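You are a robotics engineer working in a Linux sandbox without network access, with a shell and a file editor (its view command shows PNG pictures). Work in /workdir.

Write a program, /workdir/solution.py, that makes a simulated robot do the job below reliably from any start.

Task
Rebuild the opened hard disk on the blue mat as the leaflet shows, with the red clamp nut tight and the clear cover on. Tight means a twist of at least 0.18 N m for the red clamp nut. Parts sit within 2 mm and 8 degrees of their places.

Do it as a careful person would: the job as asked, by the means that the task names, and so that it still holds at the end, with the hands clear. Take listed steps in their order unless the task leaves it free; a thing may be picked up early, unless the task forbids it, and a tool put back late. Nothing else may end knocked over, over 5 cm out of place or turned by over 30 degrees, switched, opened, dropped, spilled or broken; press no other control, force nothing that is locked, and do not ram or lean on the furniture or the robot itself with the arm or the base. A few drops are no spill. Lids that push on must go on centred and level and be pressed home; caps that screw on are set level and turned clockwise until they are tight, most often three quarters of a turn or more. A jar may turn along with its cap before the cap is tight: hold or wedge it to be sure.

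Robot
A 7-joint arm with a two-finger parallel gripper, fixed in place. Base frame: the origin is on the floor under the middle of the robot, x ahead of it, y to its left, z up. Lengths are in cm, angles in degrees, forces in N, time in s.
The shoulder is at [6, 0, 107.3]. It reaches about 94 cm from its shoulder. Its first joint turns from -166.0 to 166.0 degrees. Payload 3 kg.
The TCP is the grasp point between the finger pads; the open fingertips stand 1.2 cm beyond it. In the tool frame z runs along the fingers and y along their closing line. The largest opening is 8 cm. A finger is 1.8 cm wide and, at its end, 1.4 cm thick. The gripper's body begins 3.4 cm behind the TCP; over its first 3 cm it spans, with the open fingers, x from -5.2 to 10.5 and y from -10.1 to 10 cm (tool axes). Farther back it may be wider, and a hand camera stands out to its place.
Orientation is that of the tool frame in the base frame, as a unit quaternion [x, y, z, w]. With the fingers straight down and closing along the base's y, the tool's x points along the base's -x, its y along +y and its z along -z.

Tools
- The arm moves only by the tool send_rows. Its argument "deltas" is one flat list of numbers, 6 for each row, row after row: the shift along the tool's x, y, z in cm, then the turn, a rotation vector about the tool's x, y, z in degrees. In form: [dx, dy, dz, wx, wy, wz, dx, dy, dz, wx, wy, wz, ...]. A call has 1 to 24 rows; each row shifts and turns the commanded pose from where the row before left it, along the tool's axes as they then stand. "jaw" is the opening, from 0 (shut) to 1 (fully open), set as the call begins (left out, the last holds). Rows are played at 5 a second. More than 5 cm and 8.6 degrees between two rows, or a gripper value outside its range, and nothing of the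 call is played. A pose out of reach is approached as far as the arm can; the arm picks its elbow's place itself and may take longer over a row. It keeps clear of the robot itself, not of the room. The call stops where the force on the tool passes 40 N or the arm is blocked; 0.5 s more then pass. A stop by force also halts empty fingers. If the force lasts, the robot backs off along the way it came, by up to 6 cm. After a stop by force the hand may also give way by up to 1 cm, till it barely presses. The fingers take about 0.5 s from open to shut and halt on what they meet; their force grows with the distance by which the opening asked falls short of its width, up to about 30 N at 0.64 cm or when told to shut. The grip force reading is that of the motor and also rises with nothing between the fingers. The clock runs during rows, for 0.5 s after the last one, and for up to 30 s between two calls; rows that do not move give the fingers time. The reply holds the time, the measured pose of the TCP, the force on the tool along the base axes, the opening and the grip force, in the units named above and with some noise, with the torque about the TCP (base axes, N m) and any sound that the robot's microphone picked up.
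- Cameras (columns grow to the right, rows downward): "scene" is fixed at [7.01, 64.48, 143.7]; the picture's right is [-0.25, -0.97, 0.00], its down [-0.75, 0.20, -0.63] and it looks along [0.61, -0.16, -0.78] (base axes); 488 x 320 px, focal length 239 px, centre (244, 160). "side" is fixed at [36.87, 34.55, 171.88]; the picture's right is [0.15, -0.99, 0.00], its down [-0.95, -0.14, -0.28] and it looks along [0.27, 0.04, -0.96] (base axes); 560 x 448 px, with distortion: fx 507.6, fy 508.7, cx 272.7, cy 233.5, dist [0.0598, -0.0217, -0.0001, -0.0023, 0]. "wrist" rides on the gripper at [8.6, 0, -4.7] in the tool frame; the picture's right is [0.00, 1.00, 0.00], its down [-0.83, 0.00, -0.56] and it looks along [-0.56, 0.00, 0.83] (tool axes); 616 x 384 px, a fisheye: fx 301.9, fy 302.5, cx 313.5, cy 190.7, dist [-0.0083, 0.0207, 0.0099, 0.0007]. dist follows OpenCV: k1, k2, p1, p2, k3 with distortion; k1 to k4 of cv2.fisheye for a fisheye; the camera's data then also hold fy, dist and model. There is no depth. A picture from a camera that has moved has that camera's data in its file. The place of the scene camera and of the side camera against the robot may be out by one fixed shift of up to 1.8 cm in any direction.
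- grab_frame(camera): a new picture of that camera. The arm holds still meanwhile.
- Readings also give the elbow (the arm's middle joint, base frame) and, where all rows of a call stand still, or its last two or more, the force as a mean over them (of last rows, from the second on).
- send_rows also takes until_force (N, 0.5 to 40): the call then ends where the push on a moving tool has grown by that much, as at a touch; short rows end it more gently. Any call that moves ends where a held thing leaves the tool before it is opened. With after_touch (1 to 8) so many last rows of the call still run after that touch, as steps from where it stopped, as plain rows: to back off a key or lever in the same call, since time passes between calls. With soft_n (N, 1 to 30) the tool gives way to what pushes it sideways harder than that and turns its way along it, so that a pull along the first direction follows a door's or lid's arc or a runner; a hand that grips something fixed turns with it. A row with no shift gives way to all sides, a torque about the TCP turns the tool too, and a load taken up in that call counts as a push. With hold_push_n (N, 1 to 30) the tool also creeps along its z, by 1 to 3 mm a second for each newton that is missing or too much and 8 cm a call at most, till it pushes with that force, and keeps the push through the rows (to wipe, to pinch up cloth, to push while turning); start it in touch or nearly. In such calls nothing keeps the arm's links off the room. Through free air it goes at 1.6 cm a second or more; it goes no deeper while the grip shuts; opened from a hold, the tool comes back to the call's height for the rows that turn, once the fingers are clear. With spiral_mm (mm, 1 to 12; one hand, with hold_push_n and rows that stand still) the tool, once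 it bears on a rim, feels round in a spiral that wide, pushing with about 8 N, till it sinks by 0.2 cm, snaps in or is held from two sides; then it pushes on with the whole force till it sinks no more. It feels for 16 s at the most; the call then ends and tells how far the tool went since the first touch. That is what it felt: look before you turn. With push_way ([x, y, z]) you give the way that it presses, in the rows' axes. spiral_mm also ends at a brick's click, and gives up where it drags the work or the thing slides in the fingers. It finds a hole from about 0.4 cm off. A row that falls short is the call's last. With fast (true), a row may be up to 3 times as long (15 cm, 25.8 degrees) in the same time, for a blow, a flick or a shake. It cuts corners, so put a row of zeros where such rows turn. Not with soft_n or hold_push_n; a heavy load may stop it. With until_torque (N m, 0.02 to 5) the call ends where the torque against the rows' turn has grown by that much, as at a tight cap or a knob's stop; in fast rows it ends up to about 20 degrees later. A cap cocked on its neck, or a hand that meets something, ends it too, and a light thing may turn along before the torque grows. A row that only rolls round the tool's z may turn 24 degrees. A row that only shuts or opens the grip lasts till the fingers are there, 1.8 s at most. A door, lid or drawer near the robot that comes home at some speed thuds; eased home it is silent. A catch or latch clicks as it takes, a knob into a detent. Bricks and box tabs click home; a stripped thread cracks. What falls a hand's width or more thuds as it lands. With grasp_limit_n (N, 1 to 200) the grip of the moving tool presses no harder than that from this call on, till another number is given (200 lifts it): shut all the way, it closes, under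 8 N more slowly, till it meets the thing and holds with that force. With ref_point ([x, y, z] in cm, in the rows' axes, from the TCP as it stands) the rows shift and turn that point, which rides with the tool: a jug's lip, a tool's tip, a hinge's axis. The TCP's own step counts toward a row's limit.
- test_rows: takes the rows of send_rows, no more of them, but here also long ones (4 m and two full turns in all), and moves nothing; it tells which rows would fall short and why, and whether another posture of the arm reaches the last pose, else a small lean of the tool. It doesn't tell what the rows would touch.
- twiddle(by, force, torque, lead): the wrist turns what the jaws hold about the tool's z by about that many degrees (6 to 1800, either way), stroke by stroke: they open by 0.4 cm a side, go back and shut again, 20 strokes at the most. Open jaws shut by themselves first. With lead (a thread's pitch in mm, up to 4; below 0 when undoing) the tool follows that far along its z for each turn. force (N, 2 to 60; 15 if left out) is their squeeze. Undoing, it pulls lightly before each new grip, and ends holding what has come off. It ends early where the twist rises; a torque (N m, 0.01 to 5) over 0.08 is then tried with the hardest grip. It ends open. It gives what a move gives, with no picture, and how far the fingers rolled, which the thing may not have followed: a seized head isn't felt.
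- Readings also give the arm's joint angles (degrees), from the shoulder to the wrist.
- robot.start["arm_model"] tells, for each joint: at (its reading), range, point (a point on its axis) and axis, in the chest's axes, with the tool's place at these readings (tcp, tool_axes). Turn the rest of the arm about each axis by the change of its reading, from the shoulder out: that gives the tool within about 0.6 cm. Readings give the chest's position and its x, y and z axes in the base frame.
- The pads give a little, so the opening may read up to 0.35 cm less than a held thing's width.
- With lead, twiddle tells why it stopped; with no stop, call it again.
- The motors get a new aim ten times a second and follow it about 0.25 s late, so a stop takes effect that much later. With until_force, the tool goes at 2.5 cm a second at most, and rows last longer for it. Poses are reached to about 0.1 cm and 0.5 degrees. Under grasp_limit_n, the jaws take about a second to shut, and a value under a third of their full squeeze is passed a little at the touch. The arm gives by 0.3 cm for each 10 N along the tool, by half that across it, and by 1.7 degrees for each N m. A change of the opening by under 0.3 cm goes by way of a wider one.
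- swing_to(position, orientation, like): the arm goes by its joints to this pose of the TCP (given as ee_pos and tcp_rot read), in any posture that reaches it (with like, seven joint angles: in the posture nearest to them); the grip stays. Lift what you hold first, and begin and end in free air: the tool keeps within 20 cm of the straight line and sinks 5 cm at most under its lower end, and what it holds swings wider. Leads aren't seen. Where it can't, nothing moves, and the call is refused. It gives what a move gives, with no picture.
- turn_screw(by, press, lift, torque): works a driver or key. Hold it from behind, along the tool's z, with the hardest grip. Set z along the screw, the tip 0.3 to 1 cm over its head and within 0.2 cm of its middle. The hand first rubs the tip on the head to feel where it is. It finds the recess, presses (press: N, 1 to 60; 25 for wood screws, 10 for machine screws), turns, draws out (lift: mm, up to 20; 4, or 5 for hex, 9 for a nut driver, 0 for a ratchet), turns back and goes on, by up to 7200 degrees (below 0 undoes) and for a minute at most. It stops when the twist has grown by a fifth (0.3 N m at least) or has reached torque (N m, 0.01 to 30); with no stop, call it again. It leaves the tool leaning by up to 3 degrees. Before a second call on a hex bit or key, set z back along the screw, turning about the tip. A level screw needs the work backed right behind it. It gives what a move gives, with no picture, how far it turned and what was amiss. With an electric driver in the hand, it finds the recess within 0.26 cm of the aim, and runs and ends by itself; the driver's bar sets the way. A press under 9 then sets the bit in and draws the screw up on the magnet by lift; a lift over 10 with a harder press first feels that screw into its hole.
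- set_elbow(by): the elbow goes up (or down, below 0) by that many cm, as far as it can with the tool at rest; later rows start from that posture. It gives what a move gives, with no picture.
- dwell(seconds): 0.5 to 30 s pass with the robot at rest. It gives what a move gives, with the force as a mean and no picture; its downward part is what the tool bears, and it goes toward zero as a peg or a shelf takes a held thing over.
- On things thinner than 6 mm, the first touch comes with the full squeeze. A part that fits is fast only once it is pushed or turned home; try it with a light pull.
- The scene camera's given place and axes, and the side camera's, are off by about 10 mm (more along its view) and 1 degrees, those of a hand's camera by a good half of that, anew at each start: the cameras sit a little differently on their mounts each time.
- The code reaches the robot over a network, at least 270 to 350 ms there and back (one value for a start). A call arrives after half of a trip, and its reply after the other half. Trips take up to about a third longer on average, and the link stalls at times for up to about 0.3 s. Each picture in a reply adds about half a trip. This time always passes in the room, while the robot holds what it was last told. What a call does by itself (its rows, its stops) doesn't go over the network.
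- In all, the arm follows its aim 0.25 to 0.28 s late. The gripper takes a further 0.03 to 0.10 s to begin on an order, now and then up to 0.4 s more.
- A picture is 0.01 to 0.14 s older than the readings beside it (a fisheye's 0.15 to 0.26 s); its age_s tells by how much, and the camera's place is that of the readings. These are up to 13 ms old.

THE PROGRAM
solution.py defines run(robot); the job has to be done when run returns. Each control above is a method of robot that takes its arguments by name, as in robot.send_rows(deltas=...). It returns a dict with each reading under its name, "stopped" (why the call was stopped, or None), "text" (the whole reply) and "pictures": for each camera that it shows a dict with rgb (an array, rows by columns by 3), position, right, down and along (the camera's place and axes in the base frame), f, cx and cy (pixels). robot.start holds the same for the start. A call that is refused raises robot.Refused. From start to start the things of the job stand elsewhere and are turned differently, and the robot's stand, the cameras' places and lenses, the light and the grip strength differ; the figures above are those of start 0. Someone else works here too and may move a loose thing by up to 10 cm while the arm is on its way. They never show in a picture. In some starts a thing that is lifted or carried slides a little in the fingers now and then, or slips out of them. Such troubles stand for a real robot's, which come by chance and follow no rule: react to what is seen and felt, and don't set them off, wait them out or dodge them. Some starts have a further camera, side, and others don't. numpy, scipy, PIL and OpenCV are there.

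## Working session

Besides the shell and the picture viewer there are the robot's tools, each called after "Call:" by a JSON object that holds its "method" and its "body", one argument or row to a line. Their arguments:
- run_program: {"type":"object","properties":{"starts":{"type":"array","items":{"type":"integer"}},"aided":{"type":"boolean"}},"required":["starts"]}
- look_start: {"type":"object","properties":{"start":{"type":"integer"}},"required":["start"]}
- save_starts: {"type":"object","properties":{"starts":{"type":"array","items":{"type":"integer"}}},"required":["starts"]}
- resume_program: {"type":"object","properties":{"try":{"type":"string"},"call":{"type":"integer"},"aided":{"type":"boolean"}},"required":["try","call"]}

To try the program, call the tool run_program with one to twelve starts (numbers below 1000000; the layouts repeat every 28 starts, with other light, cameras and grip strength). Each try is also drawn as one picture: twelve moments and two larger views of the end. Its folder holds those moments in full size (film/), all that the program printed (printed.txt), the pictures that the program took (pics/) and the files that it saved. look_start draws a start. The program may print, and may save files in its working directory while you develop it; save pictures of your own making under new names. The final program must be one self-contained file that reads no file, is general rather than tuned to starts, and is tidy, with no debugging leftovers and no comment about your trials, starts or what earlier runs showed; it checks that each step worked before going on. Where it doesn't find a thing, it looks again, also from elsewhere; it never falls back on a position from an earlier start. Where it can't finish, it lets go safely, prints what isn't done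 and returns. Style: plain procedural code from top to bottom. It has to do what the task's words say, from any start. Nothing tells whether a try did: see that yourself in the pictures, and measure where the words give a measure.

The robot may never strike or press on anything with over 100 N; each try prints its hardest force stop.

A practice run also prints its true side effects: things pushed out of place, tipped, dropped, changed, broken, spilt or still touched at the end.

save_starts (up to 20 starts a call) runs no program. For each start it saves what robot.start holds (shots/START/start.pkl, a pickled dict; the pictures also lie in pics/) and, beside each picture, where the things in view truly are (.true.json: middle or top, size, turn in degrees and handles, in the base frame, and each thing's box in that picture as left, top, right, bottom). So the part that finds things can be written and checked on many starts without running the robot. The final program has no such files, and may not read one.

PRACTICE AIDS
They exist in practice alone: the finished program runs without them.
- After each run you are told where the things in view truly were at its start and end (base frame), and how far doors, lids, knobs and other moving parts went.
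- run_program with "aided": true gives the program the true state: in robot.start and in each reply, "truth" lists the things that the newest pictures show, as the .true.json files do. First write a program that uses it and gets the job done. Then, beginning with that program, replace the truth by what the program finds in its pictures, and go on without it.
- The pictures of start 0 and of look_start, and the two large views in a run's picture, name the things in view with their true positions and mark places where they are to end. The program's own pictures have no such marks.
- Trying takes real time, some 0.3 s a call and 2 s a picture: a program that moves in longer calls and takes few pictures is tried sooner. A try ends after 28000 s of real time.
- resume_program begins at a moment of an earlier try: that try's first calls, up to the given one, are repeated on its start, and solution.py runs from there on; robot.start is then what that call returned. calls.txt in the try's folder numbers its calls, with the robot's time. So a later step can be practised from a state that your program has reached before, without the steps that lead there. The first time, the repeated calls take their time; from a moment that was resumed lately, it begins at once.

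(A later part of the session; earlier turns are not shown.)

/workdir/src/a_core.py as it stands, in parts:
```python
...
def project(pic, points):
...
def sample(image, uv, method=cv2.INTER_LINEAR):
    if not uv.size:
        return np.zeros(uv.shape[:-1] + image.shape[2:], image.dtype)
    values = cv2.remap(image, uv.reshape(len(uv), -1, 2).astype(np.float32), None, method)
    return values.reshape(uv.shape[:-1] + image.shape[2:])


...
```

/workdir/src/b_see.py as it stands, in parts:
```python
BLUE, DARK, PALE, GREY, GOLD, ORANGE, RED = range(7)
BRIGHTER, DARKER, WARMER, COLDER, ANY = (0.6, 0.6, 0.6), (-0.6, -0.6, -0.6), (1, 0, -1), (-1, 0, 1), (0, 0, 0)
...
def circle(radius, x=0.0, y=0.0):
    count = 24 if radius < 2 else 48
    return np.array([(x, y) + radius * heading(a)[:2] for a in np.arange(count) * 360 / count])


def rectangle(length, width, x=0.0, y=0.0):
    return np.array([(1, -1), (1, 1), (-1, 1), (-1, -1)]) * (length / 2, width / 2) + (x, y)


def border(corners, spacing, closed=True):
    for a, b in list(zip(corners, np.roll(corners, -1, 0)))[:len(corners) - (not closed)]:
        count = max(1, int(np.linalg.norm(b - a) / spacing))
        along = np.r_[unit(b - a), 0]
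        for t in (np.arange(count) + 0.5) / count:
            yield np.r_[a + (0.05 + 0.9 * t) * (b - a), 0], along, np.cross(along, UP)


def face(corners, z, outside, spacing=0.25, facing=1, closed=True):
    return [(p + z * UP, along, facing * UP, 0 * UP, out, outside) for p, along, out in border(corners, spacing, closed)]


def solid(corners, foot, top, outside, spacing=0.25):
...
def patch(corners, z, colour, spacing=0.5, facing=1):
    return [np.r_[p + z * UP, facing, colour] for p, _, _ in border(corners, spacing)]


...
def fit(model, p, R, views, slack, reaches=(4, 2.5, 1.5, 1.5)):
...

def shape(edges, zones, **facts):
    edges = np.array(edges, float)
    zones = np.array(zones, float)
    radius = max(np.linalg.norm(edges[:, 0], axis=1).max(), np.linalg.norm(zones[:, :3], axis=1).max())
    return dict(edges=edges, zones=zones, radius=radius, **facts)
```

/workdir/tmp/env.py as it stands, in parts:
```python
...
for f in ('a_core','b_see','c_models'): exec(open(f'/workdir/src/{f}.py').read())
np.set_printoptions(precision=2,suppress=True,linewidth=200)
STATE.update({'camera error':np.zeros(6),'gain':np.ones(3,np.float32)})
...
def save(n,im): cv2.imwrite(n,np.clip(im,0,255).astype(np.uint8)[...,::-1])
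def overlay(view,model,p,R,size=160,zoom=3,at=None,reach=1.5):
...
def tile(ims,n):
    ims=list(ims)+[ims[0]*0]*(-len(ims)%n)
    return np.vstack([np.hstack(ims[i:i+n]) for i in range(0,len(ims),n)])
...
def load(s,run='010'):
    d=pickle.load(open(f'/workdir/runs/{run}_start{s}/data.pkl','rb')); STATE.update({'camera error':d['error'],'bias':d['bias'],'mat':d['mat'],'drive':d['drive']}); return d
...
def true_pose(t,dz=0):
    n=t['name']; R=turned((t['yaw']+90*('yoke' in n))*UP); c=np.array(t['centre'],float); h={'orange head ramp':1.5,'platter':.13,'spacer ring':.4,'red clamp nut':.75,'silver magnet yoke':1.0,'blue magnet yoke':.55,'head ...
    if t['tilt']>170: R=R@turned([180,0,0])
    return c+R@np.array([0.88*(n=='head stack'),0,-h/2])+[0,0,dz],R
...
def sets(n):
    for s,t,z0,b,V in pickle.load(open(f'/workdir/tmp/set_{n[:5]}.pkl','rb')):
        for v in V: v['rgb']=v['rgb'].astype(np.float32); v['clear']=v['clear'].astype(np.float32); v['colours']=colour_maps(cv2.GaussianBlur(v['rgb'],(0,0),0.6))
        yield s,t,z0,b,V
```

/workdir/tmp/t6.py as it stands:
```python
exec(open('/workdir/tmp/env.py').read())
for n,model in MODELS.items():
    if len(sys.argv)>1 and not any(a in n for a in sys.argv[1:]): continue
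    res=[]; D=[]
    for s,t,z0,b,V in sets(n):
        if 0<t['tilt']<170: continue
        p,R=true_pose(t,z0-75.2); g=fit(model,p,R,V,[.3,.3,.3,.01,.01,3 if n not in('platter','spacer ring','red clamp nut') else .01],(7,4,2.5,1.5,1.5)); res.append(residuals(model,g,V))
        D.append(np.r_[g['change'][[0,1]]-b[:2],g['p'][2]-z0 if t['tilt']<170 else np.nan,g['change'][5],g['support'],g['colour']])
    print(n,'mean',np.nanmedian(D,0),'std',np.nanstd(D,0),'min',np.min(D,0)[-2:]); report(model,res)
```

```bash
cd /workdir; ls runs/008_start0/*.pkl | tr '\n' ' '; cat > tmp/v2.py <<'E'
exec(open('/workdir/tmp/env.py').read())
ims=[]
for run,n in [('007','ramp'),('007','p1'),('007','s1'),('007','nut')]+[('008',k) for k in ('ys','hd','yb','fl','cv')]:
    for k in 'cd':
        f=f'/workdir/runs/{run}_start0/{n}_{k}.pkl'
        if os.path.exists(f):
            r=pickle.load(open(f,'rb')); print(f,r.keys() if k=='c' and n=='ramp' else '')
E
python3 tmp/v2.py; cat runs/008_start0/solution.py | tail -60
```

```text
runs/008_start0/blue_a.pkl runs/008_start0/blue_b.pkl runs/008_start0/blue_c.pkl runs/008_start0/blue_d.pkl runs/008_start0/blue_e.pkl runs/008_start0/blue_f.pkl runs/008_start0/cover_a.pkl runs/008_start0/cover_b.pkl runs/008_start0/cover_c.pkl runs/008_start0/cover_d.pkl runs/008_start0/cover_e.pkl runs/008_start0/cover_f.pkl runs/008_start0/filt_a.pkl runs/008_start0/filt_b.pkl runs/008_start0/filt_c.pkl runs/008_start0/filt_d.pkl runs/008_start0/filt_e.pkl runs/008_start0/filt_f.pkl runs/008_start0/head_a.pkl runs/008_start0/head_b.pkl runs/008_start0/head_c.pkl runs/008_start0/head_d.pkl runs/008_start0/head_e.pkl runs/008_start0/head_f.pkl runs/008_start0/silver_a.pkl runs/008_start0/silver_b.pkl runs/008_start0/silver_c.pkl runs/008_start0/silver_d.pkl runs/008_start0/silver_e.pkl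 runs/008_start0/silver_f.pkl runs/008_start0/tw1.pkl runs/008_start0/tw2.pkl runs/008_start0/tw3.pkl /workdir/runs/007_start0/ramp_c.pkl dict_keys(['stopped', 'text', 'taken', 'truth', 'pictures', 'last'])
/workdir/runs/007_start0/ramp_d.pkl 
/workdir/runs/007_start0/p1_c.pkl 
/workdir/runs/007_start0/p1_d.pkl 
/workdir/runs/007_start0/s1_c.pkl 
/workdir/runs/007_start0/s1_d.pkl 
/workdir/runs/007_start0/nut_c.pkl 
/workdir/runs/007_start0/nut_d.pkl 
    if tag.startswith(('move','  settle')) and not r['stopped']: return
    extra=[l for l in r['text'].split('\n') if l.split(':')[0] not in('clock','ee_pos','tcp_rot','force','mean force','ft_torque','finger_gap','grip_force','joint angles','elbow','chest position','chest axes',"joints allow a turn about the tool's z of")]
    print(tag,'p',S['p'],'err',S['p']-S['cp'],np.degrees(Rot.from_matrix(S['cR'].T@S['R']).as_rotvec()),'F',r.get('mean force') or r['force'],'T',r['ft_torque'],'gap',r['finger_gap'],r['grip_force'],'t',r['clock'],[x[:300] for x in extra])
def move(robot,p,R=None,step=4.0,turn=8.0,still=0,tag='move',**kw):
    p=np.array(p,float); R=S['cR'] if R is None else R
    rows=rows_to(S['cp'],S['cR'],p,R,step,turn)+[[0]*6]*still
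    for i in range(0,len(rows),24):
        r=note(robot.send_rows(deltas=[float(x) for row in rows[i:i+24] for x in row],**kw))
        if r['stopped']: break
    S['cp']=p; S['cR']=R; say(tag,r)
    if r['stopped'] or np.linalg.norm(S['p']-p)>0.4: sync()
    return r
def turn_to(robot,p,yaw,tilt=0):
    y0=S['yaw']; p0=S['cp']; n=int(abs(yaw-y0)//170)+1
    for i in range(1,n+1): move(robot,p0+(np.array(p)-p0)*i/n,down(y0+(yaw-y0)*i/n,tilt))
    S['yaw']=yaw
def settle(robot,p,R,tol=0.035,n=6):
    for k in range(n):
        e=np.array(p)-S['p']; er=Rot.from_matrix(R@S['R'].T).as_rotvec()
        if np.linalg.norm(e[:2])<tol and abs(e[2])<0.08 and np.degrees(np.linalg.norm(er))<0.45: return
        move(robot,S['cp']+0.6*e,Rot.from_rotvec(er).as_matrix()@S['cR'],tag='  settle %s'%e)
def jaw(robot,w,n=3,**kw):
    r=note(robot.send_rows(deltas=[0.]*6*n,jaw=w/8,**kw)); say('jaw',r); return r
def snap(robot,name):
    r=robot.grab_frame(camera='wrist'); r['last']=S['r']
    pickle.dump(r,open(name+'.pkl','wb')); return r
def tell(r,name):
    for t in r.get('truth',[]):
        if name in t['name']: print('   truth',t['name'],D_of(t['centre']),t['yaw']-DY,t['tilt'],t['foot_top_z'])
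DC=np.array([61.13,44.978,75.2]); DY=-44.88
def D(u,v,z): return DC+Rz(DY)@np.array([u,v,z])
def D_of(p): return Rz(-DY)@(np.array(p)-DC)
def job(robot,name,key,src,tipz,yaw,w,dst,dtip0,dtip1,dyaw,tilt=0,limit=20,touch=5,release=True):
    print('=====',name)
    src=np.array([src[0],src[1],tipz+1.2]); R=down(yaw,tilt)
    turn_to(robot,[src[0],src[1],84],yaw,tilt)
    move(robot,src+[0,0,2.5],jaw=min(1,(w+0.9)/8),still=1); snap(robot,name+'_a')
    move(robot,src+[0,0,0.3],step=1,until_force=5); settle(robot,src+[0,0,0],R,0.05)
    jaw(robot,0,4,grasp_limit_n=limit); tell(snap(robot,name+'_b'),key)
    move(robot,src+[0,0,1],step=0.4); move(robot,[src[0],src[1],82],still=2); tell(snap(robot,name+'_c'),key)
    turn_to(robot,D(dst[0],dst[1],6.8),dyaw,tilt); R=down(dyaw,tilt)
    q=D(dst[0],dst[1],dtip0+1.2); move(robot,q,step=1.5); settle(robot,q,R); tell(snap(robot,name+'_d'),key)
    r=move(robot,S['cp']-[0,0,dtip0-dtip1],step=0.1,until_force=touch,tag='insert'); print('   tip z',S['p'][2]-76.4, 'lateral',D_of(S['p'])[:2]-dst)
    tell(snap(robot,name+'_e'),key)
    if release:
        jaw(robot,w+0.6); move(robot,S['cp']+[0,0,3],step=0.7,still=1); tell(snap(robot,name+'_f'),key); move(robot,[S['cp'][0],S['cp'][1],84])
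def run(robot):
    note(robot.start); sync(); S['yaw']=DY+230
    r=note(robot.twiddle(by=900,force=25,torque=0.3,lead=2)); say('twiddle',r); sync(); tell(snap(robot,'tw1'),'nut')
    r=note(robot.twiddle(by=360,force=25,torque=0.3,lead=2)); say('twiddle',r); sync(); tell(snap(robot,'tw2'),'nut')
    S['yaw']=np.degrees(np.arctan2(-S['R'][1,0],-S['R'][0,0])); S['yaw']+=360*(S['yaw']<-80); print('yaw',S['yaw'])
    jaw(robot,4); move(robot,[S['p'][0],S['p'][1],84]); snap(robot,'tw3')
    job(robot,'silver','silver',(63.5,24.5),76.6+0.05,-47,2.0,(4.47,-0.41),2.9,2.9,DY+28) if 0 else None
    job(robot,'silver','silver',(63.5,24.5),76.6-0.15,-47,4.6,(4.47,-0.41),2.85,1.4,DY+28) if 0 else None
    job(robot,'silver','silver',(63.5,24.5),76.6-0.1,-47,4.6,(4.47,-0.41),2.9,1.45,DY+28)
    hub=np.array([54.0,32.2])+0.9*np.array([np.cos(np.radians(-15)),np.sin(np.radians(-15))])
    job(robot,'head','head stack',hub,75.2+0.6,165,1.6,(2.6,-1.4),3.75,1.7,DY+208)
    job(robot,'blue','blue',(66.3,21.4),76.6+0.05,-47,4.6,(4.47,-0.41),2.95,1.6,DY+28)
    job(robot,'filt','filter',(74.1,40.0),75.2+0.9,-1,2.6,(4.2,3.3),2.5,1.7,DY+90)
    job(robot,'cover','cover',(81.5,32.6),78.5,51,1.8,(0,0),6.2,4.5,DY,tilt=12,touch=10)
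```

```bash
cd /workdir; cat > tmp/v2.py <<'E'
exec(open('/workdir/tmp/env.py').read())
ims=[]
for run,n in [('007','ramp'),('007','p1'),('007','s1'),('007','nut')]+[('008',k) for k in ('silver','head','blue','filt','cover')]:
    r=pickle.load(open(f'/workdir/runs/{run}_start0/{n}_d.pkl','rb')); ims.append(r['pictures']['wrist']['rgb'][60:,60:-60])
save('tmp/a.png',tile(ims,3))
E
python3 tmp/v2.py
```

```text
(no output)
```

View /workdir/tmp/a.png

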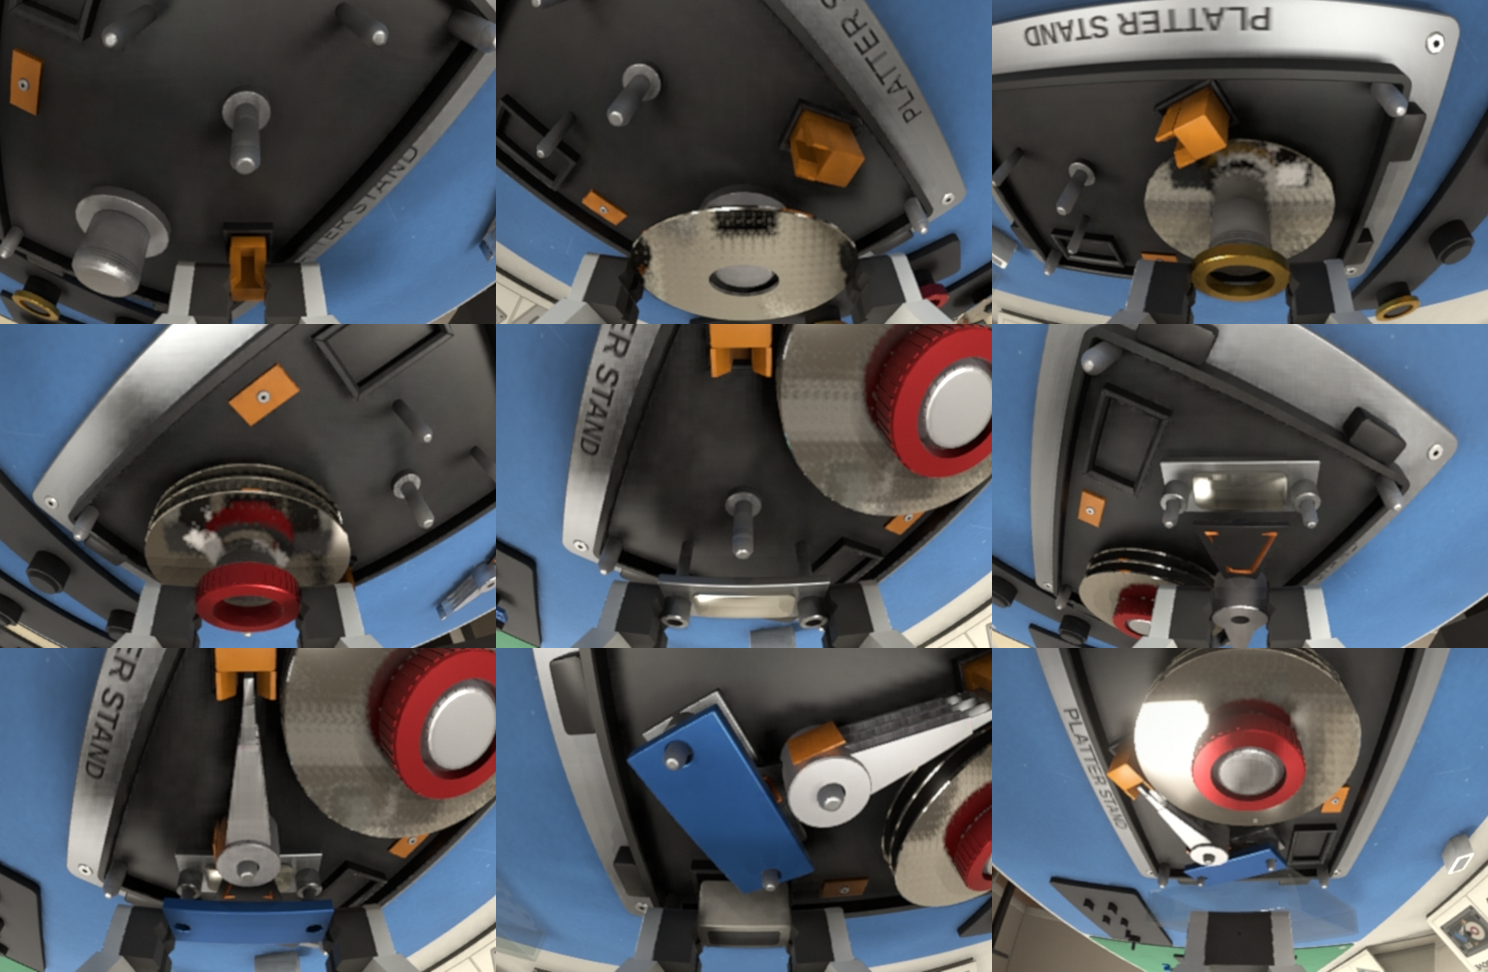

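```bash
cd /workdir; python3 - <<'E'
import json,glob
T=json.load(open(glob.glob('shots/0/pics/*side.true.json')[0]))
T=T if isinstance(T,list) else T.get('things',T)
for t in T: print({k:v for k,v in t.items() if k not in('box',)})
E
cat > tmp/v3.py <<'E'
exec(open('/workdir/tmp/env.py').read())
ims=[]
for s,t,z0,b,V in sets('head stack'):
    print(s,t['centre'],t['yaw'],t['tilt'],t['foot_top_z'])
    im=overlay(V[0],None,np.array(t['centre']),None,size=250,zoom=1.5) if 0 else None
    c=project(V[0],np.array(t['centre'])[None])[0]; zoom=1.4; size=260
    M=np.float32([[-zoom,0,zoom*(size/2+c[0])],[0,-zoom,zoom*(size/2+c[1])]])
    im=cv2.warpAffine(255*(np.clip(V[0]['rgb'],0,255)/255)**0.8,M,(364,364),flags=cv2.INTER_CUBIC)
    cv2.putText(im,str(s%28),(5,20),0,0.7,(255,255,0),2); ims.append(im)
save('tmp/a.png',tile(ims,4))
E
python3 tmp/v3.py
```

```text
{'name': 'platter', 'centre': [46.3, 65.2, 77.3], 'size': [6.5, 6.5, 0.1], 'yaw': -43.0, 'tilt': 0, 'foot_top_z': [77.2, 77.3]}
{'name': 'spacer ring', 'centre': [59.2, 60.3, 77.2], 'size': [2.9, 2.9, 0.4], 'yaw': -56.0, 'tilt': 0, 'foot_top_z': [77.0, 77.4]}
{'name': 'platter', 'centre': [39.8, 58.3, 77.3], 'size': [6.5, 6.5, 0.1], 'yaw': -43.0, 'tilt': 0, 'foot_top_z': [77.2, 77.3]}
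{'name': 'spacer ring', 'centre': [54.3, 57.1, 77.2], 'size': [2.9, 2.9, 0.4], 'yaw': -56.0, 'tilt': 0, 'foot_top_z': [77.0, 77.4]}
{'name': 'platter', 'centre': [33.3, 51.4, 77.3], 'size': [6.5, 6.5, 0.1], 'yaw': -43.0, 'tilt': 0, 'foot_top_z': [77.2, 77.3]}
{'name': 'orange head ramp', 'centre': [60.1, 34.9, 75.9], 'size': [1.4, 1.0, 1.5], 'yaw': -79.0, 'tilt': 0, 'foot_top_z': [75.2, 76.7]}
{'name': 'silver magnet yoke', 'centre': [63.5, 24.5, 77.1], 'size': [2.0, 4.6, 1.0], 'yaw': -47.0, 'tilt': 0, 'foot_top_z': [76.6, 77.6]}
{'name': 'head stack', 'centre': [54.0, 32.2, 75.9], 'size': [7.4, 2.3, 1.4], 'yaw': -15.0, 'tilt': 0, 'foot_top_z': [75.2, 76.6]}
{'name': 'blue magnet yoke', 'centre': [66.3, 21.4, 76.9], 'size': [2.0, 4.6, 0.6], 'yaw': -47.0, 'tilt': 0, 'foot_top_z': [76.6, 77.1]}
{'name': 'white air filter', 'centre': [74.1, 40.0, 76.0], 'size': [2.6, 1.4, 1.6], 'yaw': -91.0, 'tilt': 0, 'foot_top_z': [75.2, 76.8]}
{'name': 'clear service cover', 'centre': [81.5, 32.6, 77.3], 'size': [14.7, 10.2, 4.3], 'yaw': -129.0, 'tilt': 0, 'foot_top_z': [75.2, 79.4]}
{'name': 'red clamp nut', 'centre': [49.4, 53.8, 77.4], 'size': [3.0, 3.0, 0.8], 'yaw': -56.0, 'tilt': 0, 'foot_top_z': [77.0, 77.7]}
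{'name': 'parts board', 'centre': [67.4, 20.2, 76.4], 'size': [18.0, 8.4, 2.4], 'yaw': -47.0, 'tilt': 0, 'foot_top_z': [75.2, 77.6]}
{'name': 'platter board', 'centre': [39.8, 58.3, 76.4], 'size': [8.4, 28.0, 2.4], 'yaw': -43.0, 'tilt': 0, 'foot_top_z': [75.2, 77.6]}
{'name': 'ring board', 'centre': [54.3, 57.1, 76.2], 'size': [4.6, 18.0, 2.1], 'yaw': -56.0, 'tilt': 0, 'foot_top_z': [75.2, 77.3]}
59 [61.7, 41.5, 77.5] -22.0 0 [76.8, 78.2]
60 [61.1, 12.1, 76.2] -70.0 8 [75.0, 77.4]
62 [67.5, 16.2, 75.9] 130.0 0 [75.2, 76.6]
63 [59.3, 55.3, 76.5] -125.0 0 [75.8, 77.2]
65 [56.6, 38.2, 76.0] -52.0 5 [75.0, 77.1]
66 [59.0, -21.5, 75.9] -149.0 0 [75.2, 76.6]
69 [67.2, 35.0, 75.9] 51.0 180 [75.2, 76.6]
70 [68.9, 45.8, 77.1] 60.0 22 [75.0, 79.2]
77 [58.2, 51.2, 75.9] 108.0 0 [75.2, 76.6]
79 [68.1, 34.5, 77.1] 118.0 16 [75.9, 78.4]
81 [88.9, 14.2, 75.9] -166.0 0 [75.2, 76.6]
```

View /workdir/tmp/a.png

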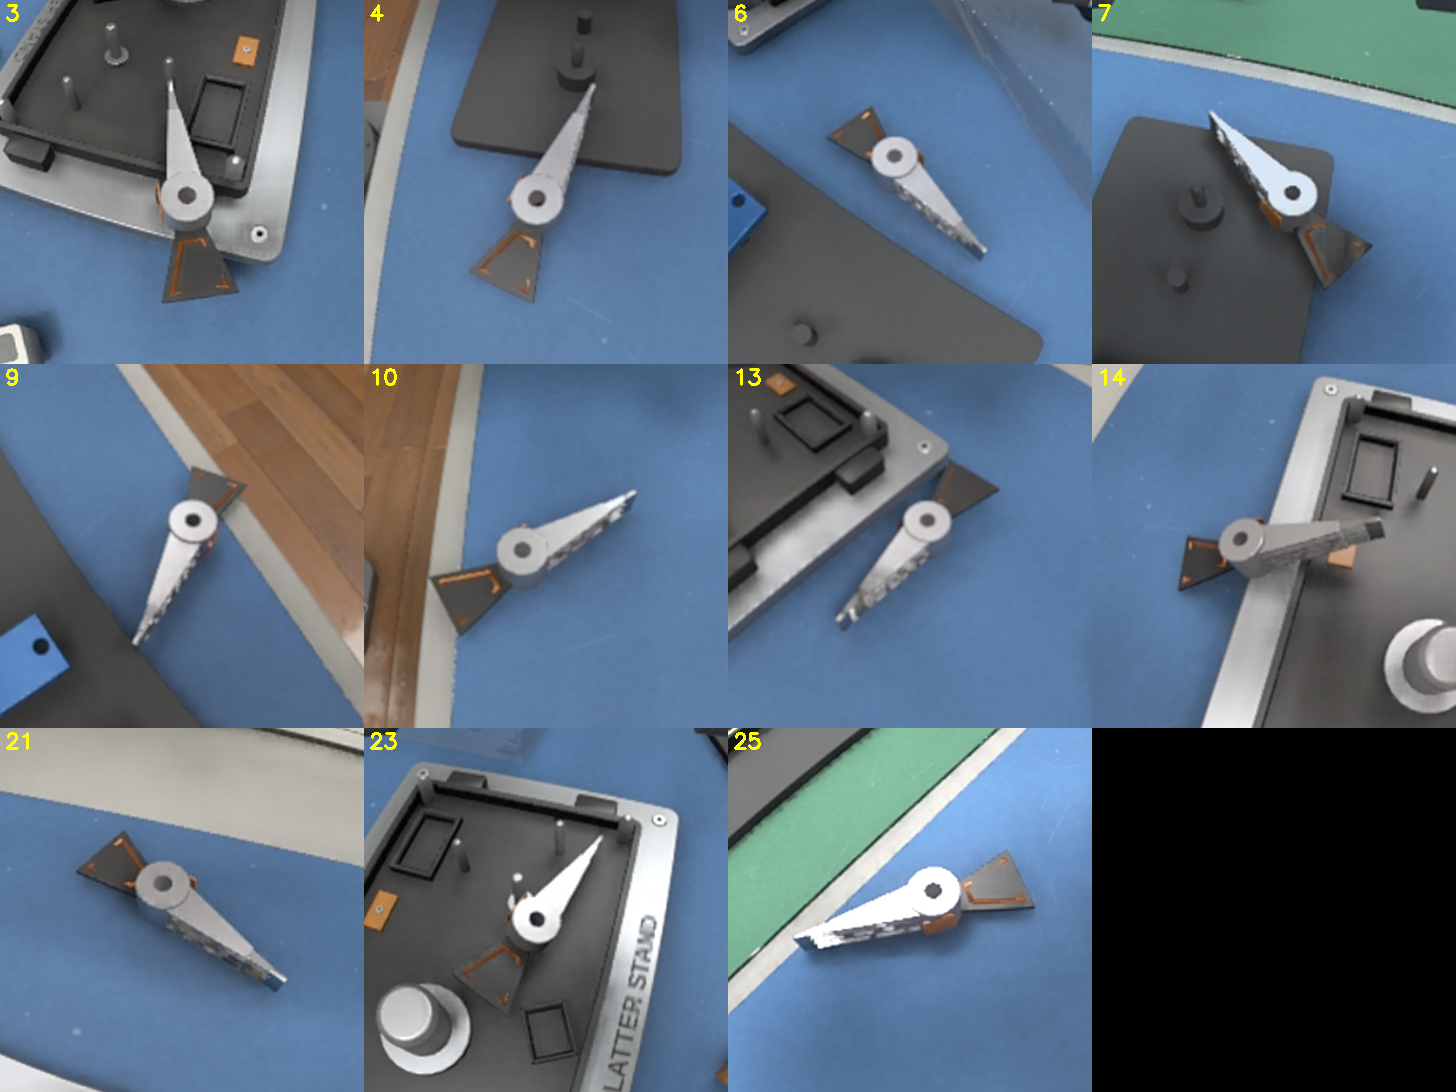

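```bash
cd /workdir; cat > tmp/v4.py <<'E'
exec(open('/workdir/tmp/env.py').read())
ims=[]
for n in ('orange head ramp','white air filter','silver magnet yoke','blue magnet yoke'):
  k=0
  for s,t,z0,b,V in sets(n):
    if k>=2: break
    k+=1
    for v in V:
        im=overlay(v,None,np.array(t['centre'])+b,None,size=80 if 'yoke' not in n else 120,zoom=3 if 'yoke' not in n else 2); ims.append(im)
save('tmp/a.png',tile(ims,6))
E
python3 tmp/v4.py
```

```text
(no output)
```

View /workdir/tmp/a.png

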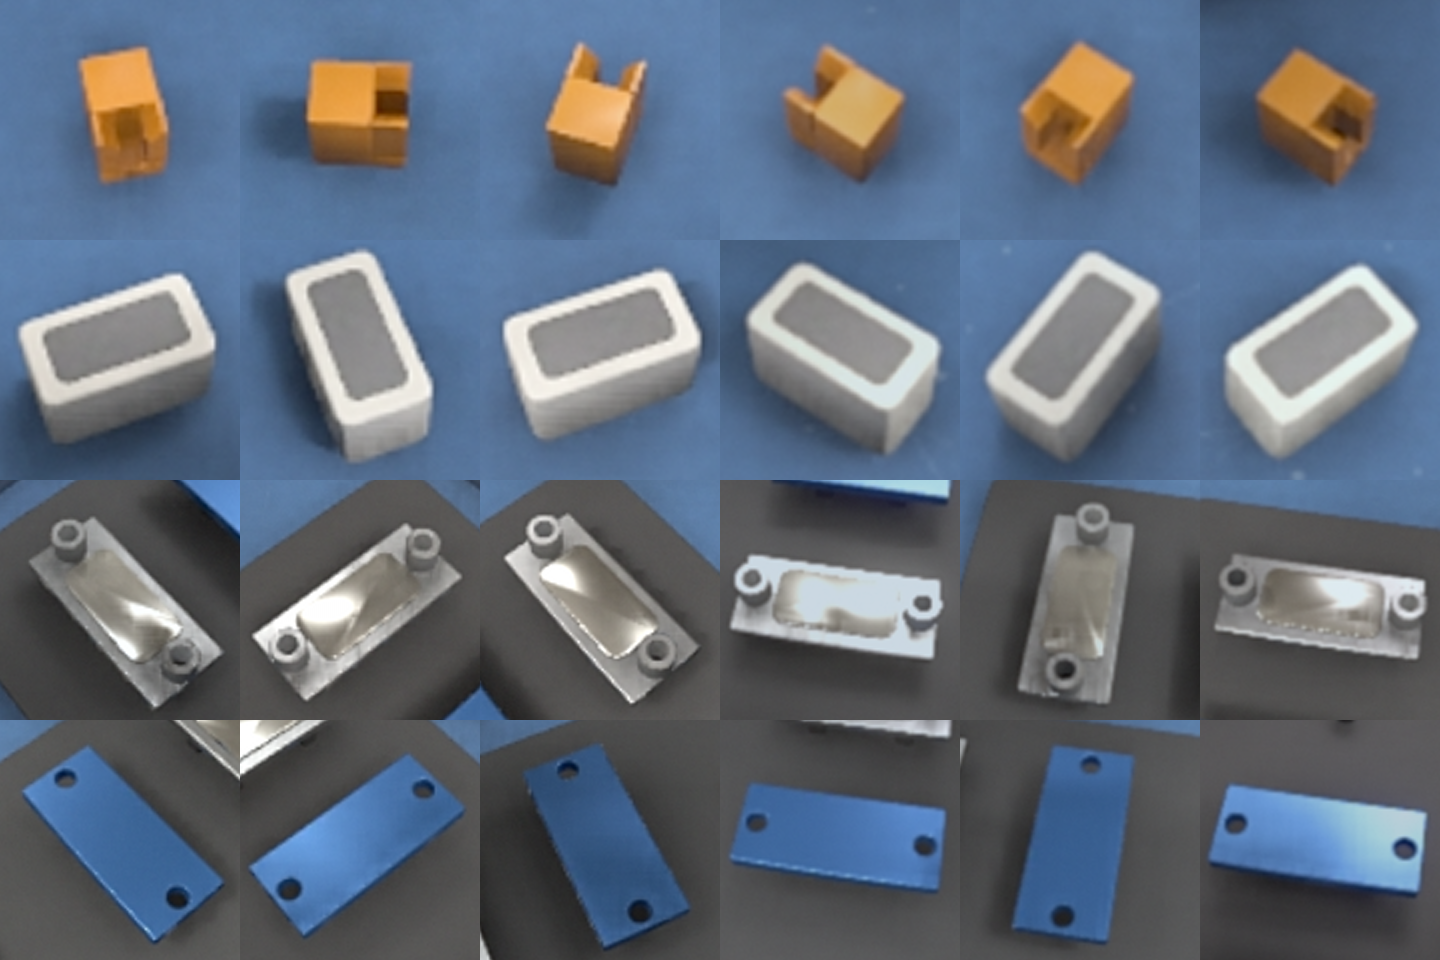

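```bash
cd /workdir; cp src/c_models.py tmp/c_models_old.py; cat > src/c_models.py <<'E'


def lump(length, width, foot, top, x=0.0, y=0.0, yaw=0.0):
    return np.array([x, y, (foot + top) / 2, length / 2, width / 2, (top - foot) / 2, 0, yaw])


def post(radius, foot, top, x=0.0, y=0.0):
    return np.array([x, y, (foot + top) / 2, radius, radius, (top - foot) / 2, radius, 0])


HUB, PIVOT, YOKES, RAMP_POCKET, FILTER_POCKET = (-2.81, 0.2), (2.605, -1.4), (4.47, -0.41), (-1.595, -3.64), (4.21, 3.31)
SIGNS = [(1, 1), (1, -1), (-1, 1), (-1, -1)]

DRIVE = shape(
    "drive",
    [edge for edge in solid(rectangle(18.57, 13.35), 0.0, 0.77, COLDER, 0.6) if edge[2][2] > 0]
    + solid(rectangle(14.7, 10.2), 0.8, 1.68, BRIGHTER, 0.6)
    + face(rectangle(1.58, 0.89, 0.8, 3.81), 1.23, COLDER)
    + face(circle(1.55, *HUB), 1.53, DARKER),
    patch(rectangle(17.4, 11.9), 0.77, GREY, 2.5) + patch(rectangle(11, 6), 1.1, DARK, 2)
    + patch(rectangle(1, 0.4, 0.8, 3.81), 1.23, ORANGE, 0.3) + patch(rectangle(0.8, 0.8, *HUB), 3.43, PALE, 0.3),
    [lump(18.6, 13.4, 0, 0.8), lump(14.7, 10.2, 0, 1.1), post(0.97, 0, 3.45, *HUB), post(1.55, 0, 1.5, *HUB),
     post(0.25, 0, 3.0, *PIVOT), post(0.19, 0, 2.85, 3.575, 1.27), post(0.19, 0, 2.85, 5.365, -2.09),
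     lump(1.8, 1.4, 0, 1.4, *RAMP_POCKET, 28), lump(3.1, 1.9, 0, 1.4, *FILTER_POCKET), lump(1.6, 0.9, 0, 1.2, 0.8, 3.81)]
    + [lump(14.7, 0.2, 0, 1.7, 0, 5 * side) for side in (1, -1)] + [lump(0.2, 10.2, 0, 1.7, 7.25 * side) for side in (1, -1)]
    + [post(0.33, 0, 2.4, 6.73 * u, 4.46 * v) for u, v in SIGNS] + [lump(1, 2, 0, 1.6, 7.9 * u, 3 * v) for u, v in SIGNS])

RAMP = shape(
    "orange ramp",
    [edge for edge in solid(rectangle(1.4, 1.0), 0, 1.5, COLDER, 0.15) if edge[0][0] < 0.69 or edge[0][2] < 1.5]
    + face(np.array([(0.19, -0.35), (0.19, 0.35)]), 1.5, DARKER, 0.06, closed=False),
    patch(rectangle(0.5, 0.6, -0.3), 1.5, ORANGE, 0.2) + patch(rectangle(1.0, 0.6), 1.0, ORANGE, 0.3),
    [lump(1.4, 1.0, 0, 1.5)], period=360, grips=[(90, 1.0, (0.75, 0.55, 0.95))])

PLATTER = shape(
    "platter",
    face(circle(3.25), 0.13, ANY) + face(circle(1.0), 0.13, ANY),
    patch(circle(2.3), 0.13, GREY),
    [post(3.25, 0, 0.13)], period=0, grips=[(0, 6.5, (-0.3, -0.15, -0.05))])

SPACER = shape(
    "spacer ring",
    solid(circle(1.45), 0, 0.4, COLDER) + face(circle(1.0)[::-1], 0.4, COLDER),
    patch(circle(1.22), 0.4, GOLD),
    [post(1.45, 0, 0.4)], period=0, grips=[(0, 2.9, (0.07, 0.2))])

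NUT = shape(
    "red clamp nut",
    solid(circle(1.5), 0, 0.75, COLDER) + face(circle(0.99)[::-1], 0.75, COLDER),
    patch(circle(1.22), 0.75, RED),
    [post(1.5, 0, 0.75)], period=0, grips=[(0, 3.0, (0.15, 0.3))])

SILVER_YOKE = shape(
    "silver yoke",
    face(rectangle(4.6, 2.0), 0.25, ANY)
    + [edge for x in (1.9, -1.9) for edge in face(circle(0.39, x), 1.0, ANY)[::2] + face(circle(0.22, x)[::-1], 1.0, DARKER)[::3]],
    patch(rectangle(4.2, 1.7), 0.25, PALE) + patch(rectangle(2, 0.6), 0.4, GREY),
    [lump(4.6, 2.0, 0, 0.45), post(0.39, 0, 1.0, 1.9), post(0.39, 0, 1.0, -1.9)], period=180, grips=[(0, 4.6, (0.1, 0.3))])

BLUE_YOKE = shape(
    "blue yoke",
    face(rectangle(4.6, 2.0), 0.55, ANY) + [edge for x in (1.9, -1.9) for edge in face(circle(0.25, x)[::-1], 0.55, DARKER)[::3]],
    patch(rectangle(4.2, 1.6), 0.55, BLUE) + patch(rectangle(2, 0.6), 0.55, BLUE),
    [lump(4.6, 2.0, 0, 0.55)], period=180, grips=[(0, 4.6, (0.05, 0.2))])

ARM = np.array([(-0.7, 0.55), (-3.1, 0.22), (-4.4, 0.06), (-4.4, -0.06), (-3.1, -0.22), (-0.7, -0.55)])
COIL = np.array([(0.9, -0.5), (2.84, -1.14), (2.84, 1.14), (0.9, 0.5)])
HEAD = shape(
    "head stack",
    [edge for hub, arm, coil, facing in ((1.4, 1.25, 0.45, 1), (0, 0.1, 0.3, -1)) for edge in
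     face(np.roll(circle(0.77), 9, 0)[:19], hub, ANY, facing=facing, closed=False)
     + face(circle(0.28)[::-1], hub, DARKER, facing=facing)[::2]
     + face(ARM, arm, ANY, facing=facing, closed=False) + face(COIL, coil, ANY, facing=facing, closed=False)],
    [zone for z, low, facing in ((1.35, 0.45, 1), (0.05, 0.3, -1)) for zone in
     patch(circle(0.52)[::3], z, PALE, facing=facing) + patch(rectangle(2, 0.2, -1.8), z, PALE, facing=facing)
     + patch(rectangle(0.1, 0.1), z, DARK, facing=facing) + patch(rectangle(0.8, 0.4, 1.9), low, DARK, 0.3, facing)],
    [post(0.77, 0, 1.4), lump(2.0, 0.9, 0.1, 1.25, -1.5), lump(2.0, 0.4, 0.1, 1.25, -3.45), lump(2.0, 2.2, 0.3, 0.45, 1.85)],
    period=360, grips=[(90, 1.55, (0.6, 0.85))])

FILTER = shape(
    "white filter",
    solid(rounded(2.6, 1.4, 0.25), 0, 1.58, (-1, -0.5, 0), 0.2) + face(rounded(1.98, 0.89, 0.2), 1.58, BRIGHTER, 0.2),
    patch(rectangle(2.3, 1.12), 1.58, PALE, 0.3) + patch(rectangle(1.4, 0.3), 1.58, GREY),
    [lump(2.6, 1.4, 0, 1.6)], period=180, grips=[(0, 2.6, (0.8, 1.0)), (90, 1.4, (0.8, 1.0))])

COVER = shape(
    "clear cover",
    solid(rectangle(14.7, 10.2), 0, 2.15, COLDER, 0.6) + solid(circle(1.09), 2.8, 4.12, BRIGHTER),
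    patch(circle(0.8)[::2], 4.12, DARK) + patch(rectangle(0.3, 0.3), 4.12, DARK),
    [lump(14.7, 10.2, 0, 2.25), post(1.1, 2.2, 4.25)], period=180, grips=[(a, 2.2, (3.0, 3.3)) for a in range(0, 180, 15)])
E
python3 - <<'E'
s=open('/workdir/src/b_see.py').read()
s=s.replace('''def border(corners''','''def rounded(length, width, bevel):
    return np.vstack([rectangle(length, width - 1.2 * bevel), rectangle(length - 1.2 * bevel, width)])[[0, 1, 5, 6, 2, 3, 7, 4]]


def border(corners''')
s=s.replace('def shape(edges, zones, **facts):','def shape(name, edges, zones, lumps, **facts):').replace('return dict(edges=edges, zones=zones, radius=radius, **facts)','return dict(name=name, edges=edges, zones=zones, lumps=np.array(lumps), radius=radius, **facts)')
open('/workdir/src/b_see.py','w').write(s)
s=open('/workdir/tmp/env.py').read()
s=s.replace("np.set_printoptions",'''MODELS = {"orange head ramp": RAMP, "platter": PLATTER, "spacer ring": SPACER, "red clamp nut": NUT,
          "silver magnet yoke": SILVER_YOKE, "head stack": HEAD, "blue magnet yoke": BLUE_YOKE,
          "white air filter": FILTER, "clear service cover": COVER}
np.set_printoptions''',1)
s=s.replace("        yield s,t,z0,b,V","        yield s,t,z0-0.08,b,V")
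open('/workdir/tmp/env.py','w').write(s)
E
python3 tmp/t6.py
```

```text
orange head ramp mean [-0.01  0.03 -0.02  1.1   0.82  0.93] std [0.04 0.03 0.07 0.72 0.09 0.17] min [0.56 0.38]
     ((1.5), ((-1.0), (0.0), (1.0)), True, 0.5) n 404 hit 0.96 out 0.006 dz -0.027 mad 0.27
     ((0.0), ((-1.0), (0.0), (1.0)), True, 0.5) n 485 hit 0.96 out -0.019 dz 0.022 mad 0.29
     ('vert',) n 520 hit 0.97 out -0.020 dz 0.000 mad 0.25
     ((1.5), ((-0.6), (-0.6), (-0.6)), False, 0.0) n 363 hit 0.97 out -0.000 dz -0.018 mad 0.17
platter mean [0.01 0.01 1.97 0.   0.83 1.  ] std [0.03 0.03 0.02 0.   0.04 0.01] min [0.74 0.94]
     ((0.13), ((0.0), (0.0), (0.0)), False, 3.0) n 3168 hit 0.99 out 0.007 dz -0.014 mad 0.32
     ((0.13), ((0.0), (0.0), (0.0)), False, 1.0) n 1584 hit 1.00 out -0.002 dz 0.013 mad 0.35
spacer ring mean [-0.01  0.01  1.8   0.    0.79  0.98] std [0.03 0.03 0.02 0.   0.07 0.04] min [0.61 0.88]
     ((0.4), ((-1.0), (0.0), (1.0)), True, 1.5) n 915 hit 1.00 out 0.005 dz -0.014 mad 0.22
     ((0.0), ((-1.0), (0.0), (1.0)), True, 1.5) n 669 hit 0.98 out -0.001 dz 0.270 mad 0.46
     ('vert',) n 132 hit 1.00 out -0.007 dz 0.000 mad 0.22
     ((0.4), ((-1.0), (0.0), (1.0)), False, -1.0) n 1584 hit 0.99 out 0.014 dz -0.008 mad 0.25
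red clamp nut mean [ 0.02 -0.01  1.78 -0.    0.92  1.  ] std [0.03 0.03 0.02 0.   0.04 0.  ] min [0.82 0.99]
     ((0.75), ((-1.0), (0.0), (1.0)), True, 1.5) n 461 hit 1.00 out 0.024 dz -0.054 mad 0.24
     ((0.0), ((-1.0), (0.0), (1.0)), True, 1.5) n 331 hit 0.98 out -0.026 dz -0.065 mad 0.30
     ('vert',) n 132 hit 1.00 out 0.012 dz 0.000 mad 0.30
     ((0.75), ((-1.0), (0.0), (1.0)), False, -1.0) n 792 hit 1.00 out -0.005 dz 0.000 mad 0.24
silver magnet yoke mean [ 0.01  0.01  1.38 -0.09  0.85  0.8 ] std [0.04 0.03 0.02 0.33 0.04 0.04] min [0.77 0.73]
     ((0.25), ((0.0), (0.0), (0.0)), False, 2.5) n 528 hit 0.99 out -0.004 dz 0.023 mad 0.36
     ((0.25), ((0.0), (0.0), (0.0)), False, 1.0) n 1188 hit 1.00 out -0.017 dz 0.011 mad 0.23
     ((1.0), ((0.0), (0.0), (0.0)), False, 2.5) n 66 hit 1.00 out 0.001 dz -0.010 mad 0.22
     ((1.0), ((0.0), (0.0), (0.0)), False, 2.0) n 132 hit 1.00 out 0.003 dz -0.011 mad 0.26
     ((1.0), ((0.0), (0.0), (0.0)), False, 1.0) n 66 hit 0.97 out -0.000 dz -0.009 mad 0.28
     ((1.0), ((0.0), (0.0), (0.0)), False, 0.0) n 66 hit 0.97 out -0.001 dz -0.019 mad 0.39
     ((1.0), ((0.0), (0.0), (0.0)), False, -1.0) n 132 hit 0.94 out -0.003 dz -0.011 mad 0.34
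     ((1.0), ((0.0), (0.0), (0.0)), False, -1.5) n 132 hit 0.95 out -0.006 dz -0.017 mad 0.40
     ((1.0), ((0.0), (0.0), (0.0)), False, -0.5) n 66 hit 0.95 out -0.011 dz -0.028 mad 0.39
     ((1.0), ((0.0), (0.0), (0.0)), False, 0.5) n 66 hit 0.97 out -0.007 dz 0.001 mad 0.23
     ((1.0), ((0.0), (0.0), (0.0)), False, 1.5) n 66 hit 1.00 out -0.000 dz -0.003 mad 0.19
     ((1.0), ((-0.6), (-0.6), (-0.6)), False, -2.0) n 132 hit 1.00 out 0.003 dz 0.001 mad 0.23
     ((1.0), ((-0.6), (-0.6), (-0.6)), False, -1.0) n 132 hit 1.00 out -0.000 dz 0.005 mad 0.23
     ((1.0), ((-0.6), (-0.6), (-0.6)), False, 0.5) n 132 hit 1.00 out -0.001 dz 0.002 mad 0.25
     ((1.0), ((-0.6), (-0.6), (-0.6)), False, 1.5) n 132 hit 1.00 out -0.000 dz 0.002 mad 0.25
head stack mean [ 0.03  0.01 -0.01  0.38  0.81  0.97] std [0.05 0.06 0.6  0.1  0.03 0.05] min [0.76 0.84]
     ((1.4), ((0.0), (0.0), (0.0)), False, 1.0) n 324 hit 1.00 out 0.015 dz 0.001 mad 0.30
     ((1.4), ((-0.6), (-0.6), (-0.6)), False, -0.5) n 216 hit 1.00 out 0.012 dz 0.019 mad 0.38
     ((1.25), ((0.0), (0.0), (0.0)), False, 0.5) n 504 hit 1.00 out -0.017 dz -0.011 mad 0.23
     ((1.25), ((0.0), (0.0), (0.0)), False, 4.5) n 18 hit 1.00 out 0.084 dz -0.064 mad 0.48
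     ((0.45), ((0.0), (0.0), (0.0)), False, 0.0) n 288 hit 0.99 out 0.008 dz -0.008 mad 0.31
     ((0.45), ((0.0), (0.0), (0.0)), False, 3.0) n 162 hit 1.00 out 0.024 dz -0.020 mad 0.26
     ((0.0), ((0.0), (0.0), (0.0)), False, 1.0) n 54 hit 1.00 out 0.018 dz 0.031 mad 0.18
     ((0.0), ((-0.6), (-0.6), (-0.6)), False, -0.5) n 36 hit 1.00 out 0.024 dz 0.035 mad 0.22
     ((0.1), ((0.0), (0.0), (0.0)), False, 0.5) n 84 hit 0.99 out -0.016 dz 0.009 mad 0.31
     ((0.3), ((0.0), (0.0), (0.0)), False, 0.0) n 48 hit 1.00 out 0.013 dz -0.024 mad 0.33
     ((0.3), ((0.0), (0.0), (0.0)), False, 3.0) n 27 hit 1.00 out 0.045 dz 0.029 mad 0.17
blue magnet yoke mean [-0.    0.02  1.35 -0.06  0.88  1.  ] std [0.03 0.04 0.02 0.34 0.04 0.02] min [0.81 0.94]
     ((0.55), ((0.0), (0.0), (0.0)), False, 2.5) n 528 hit 1.00 out -0.010 dz 0.019 mad 0.17
     ((0.55), ((0.0), (0.0), (0.0)), False, 1.0) n 1188 hit 1.00 out -0.018 dz 0.001 mad 0.24
     ((0.55), ((-0.6), (-0.6), (-0.6)), False, -2.0) n 132 hit 1.00 out -0.003 dz 0.003 mad 0.28
     ((0.55), ((-0.6), (-0.6), (-0.6)), False, -1.0) n 132 hit 1.00 out 0.001 dz 0.014 mad 0.24
     ((0.55), ((-0.6), (-0.6), (-0.6)), False, 0.5) n 132 hit 1.00 out -0.003 dz 0.021 mad 0.24
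     ((0.55), ((-0.6), (-0.6), (-0.6)), False, 1.5) n 132 hit 1.00 out -0.002 dz 0.005 mad 0.25
white air filter mean [-0.01 -0.   -0.01 -0.02  0.86  1.  ] std [0.02 0.03 0.02 0.31 0.03 0.  ] min [0.81 1.  ]
     ((1.58), ((-1.0), (-0.5), (0.0)), True, 1.5) n 275 hit 1.00 out -0.007 dz -0.019 mad 0.16
     ((1.58), ((-1.0), (-0.5), (0.0)), True, 0.5) n 385 hit 1.00 out -0.000 dz -0.039 mad 0.14
     ((0.0), ((-1.0), (-0.5), (0.0)), True, 1.5) n 187 hit 0.96 out -0.002 dz 0.084 mad 0.35
     ((0.0), ((-1.0), (-0.5), (0.0)), True, 0.5) n 341 hit 0.96 out -0.009 dz 0.043 mad 0.23
     ('vert',) n 462 hit 0.99 out -0.011 dz 0.000 mad 0.34
     ((1.58), ((0.6), (0.6), (0.6)), False, 1.0) n 330 hit 1.00 out 0.008 dz 0.015 mad 0.21
     ((1.58), ((0.6), (0.6), (0.6)), False, 0.5) n 528 hit 1.00 out -0.001 dz 0.013 mad 0.15
clear service cover mean [ 0.01  0.   -0.01 -0.05  0.54  0.82] std [0.04 0.04 0.02 0.36 0.04 0.15] min [0.46 0.52]
     ((2.15), ((-1.0), (0.0), (1.0)), True, 7.5) n 991 hit 0.63 out -0.004 dz 0.003 mad 0.25
     ((2.15), ((-1.0), (0.0), (1.0)), True, 5.0) n 1267 hit 0.70 out 0.007 dz -0.021 mad 0.27
     ((0.0), ((-1.0), (0.0), (1.0)), True, 7.5) n 80 hit 0.70 out 0.019 dz -0.007 mad 0.16
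     ((0.0), ((-1.0), (0.0), (1.0)), True, 5.0) n 312 hit 0.99 out 0.007 dz 0.049 mad 0.19
     ('vert',) n 363 hit 0.96 out -0.012 dz 0.000 mad 0.31
     ((4.12), ((0.6), (0.6), (0.6)), True, 1.0) n 431 hit 1.00 out 0.002 dz -0.002 mad 0.19
     ((2.8), ((0.6), (0.6), (0.6)), True, 1.0) n 361 hit 1.00 out -0.005 dz -0.002 mad 0.19
```

```bash
cd /workdir; cat > tmp/t7.py <<'E'
exec(open('/workdir/tmp/env.py').read())
for n in ('orange head ramp','spacer ring','red clamp nut'):
    model=MODELS[n]; print(n)
    for s,t,z0,b,V in sets(n):
        p,R=true_pose(t,z0-75.2); g=fit(model,p+b*[1,1,0],R,V,[.3,.3,.3,.01,.01,.01],(4,2.5,1.5))
        c=np.vstack([sample(v['rgb'],project(v,g['p']+model['zones'][:,:3]@R.T)) for v in V]); l=np.log(c+10)
        print('  ',s,np.percentile(l[:,0]-l[:,1],[10,50,90]),np.percentile(l[:,1]-l[:,2],[10,50,90]),np.median(c,0).round(),round(g['colour'],2))
E
python3 tmp/t7.py | awk 'NR<=13 || NR%2==0'
```

```text
orange head ramp
   59 [0.34 0.44 0.55] [0.57 0.85 1.17] [228. 144.  56.] 0.91
   60 [0.24 0.4  0.44] [0.51 0.78 0.94] [192. 135.  55.] 0.71
   62 [0.43 0.46 0.54] [0.76 0.88 1.14] [210. 131.  50.] 0.99
   63 [0.29 0.41 0.46] [0.64 0.81 0.9 ] [186. 122.  51.] 0.88
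   65 [0.35 0.43 0.48] [0.61 0.84 0.98] [212. 133.  49.] 0.93
   66 [0.36 0.41 0.51] [0.63 0.89 1.16] [217. 140.  51.] 0.95
   69 [0.4  0.45 0.48] [0.71 0.83 1.  ] [214. 133.  51.] 0.97
   70 [0.36 0.4  0.49] [0.56 0.78 1.  ] [219. 138.  57.] 0.93
   77 [-0.35  0.23  0.41] [-0.33  0.42  0.75] [83. 99. 76.] 0.38
   79 [0.38 0.47 0.5 ] [0.56 0.82 1.01] [208. 130.  47.] 0.93
   81 [0.42 0.46 0.55] [0.67 0.84 1.07] [191. 120.  49.] 1.0
spacer ring
   59 [0.24 0.26 0.29] [0.79 0.82 0.84] [164. 123.  48.] 0.98
   60 [-0.07  0.21  0.25] [0.52 0.77 0.8 ] [190. 153.  65.] 0.93
   62 [-0.01  0.25  0.28] [0.45 0.81 0.87] [196. 148.  60.] 0.89
   63 [0.01 0.24 0.28] [0.57 0.78 0.83] [157. 122.  51.] 0.9
   65 [0.2  0.26 0.29] [0.78 0.81 0.87] [156. 117.  47.] 0.99
   66 [0.22 0.25 0.28] [0.8  0.84 0.88] [129.  98.  36.] 0.99
   69 [0.24 0.27 0.28] [0.81 0.83 0.86] [164. 123.  48.] 0.99
   70 [0.22 0.26 0.27] [0.79 0.82 0.84] [159. 121.  48.] 1.0
   77 [0.   0.21 0.25] [0.54 0.77 0.8 ] [164. 131.  55.] 0.9
   79 [0.25 0.26 0.28] [0.8  0.82 0.84] [153. 115.  45.] 0.99
   81 [0.22 0.26 0.29] [0.76 0.8  0.84] [163. 125.  51.] 0.97
red clamp nut
   60 [0.9  1.22 1.31] [-0.08 -0.06 -0.04] [156.  39.  42.] 1.0
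   63 [1.12 1.23 1.32] [-0.07 -0.05 -0.04] [145.  34.  36.] 1.0
   66 [1.19 1.28 1.36] [-0.06 -0.03 -0.01] [145.  32.  33.] 1.0
   70 [1.1  1.22 1.34] [-0.07 -0.05 -0.03] [154.  40.  43.] 1.0
   79 [1.07 1.18 1.41] [-0.06 -0.05 -0.03] [221.  63.  68.] 1.0
```

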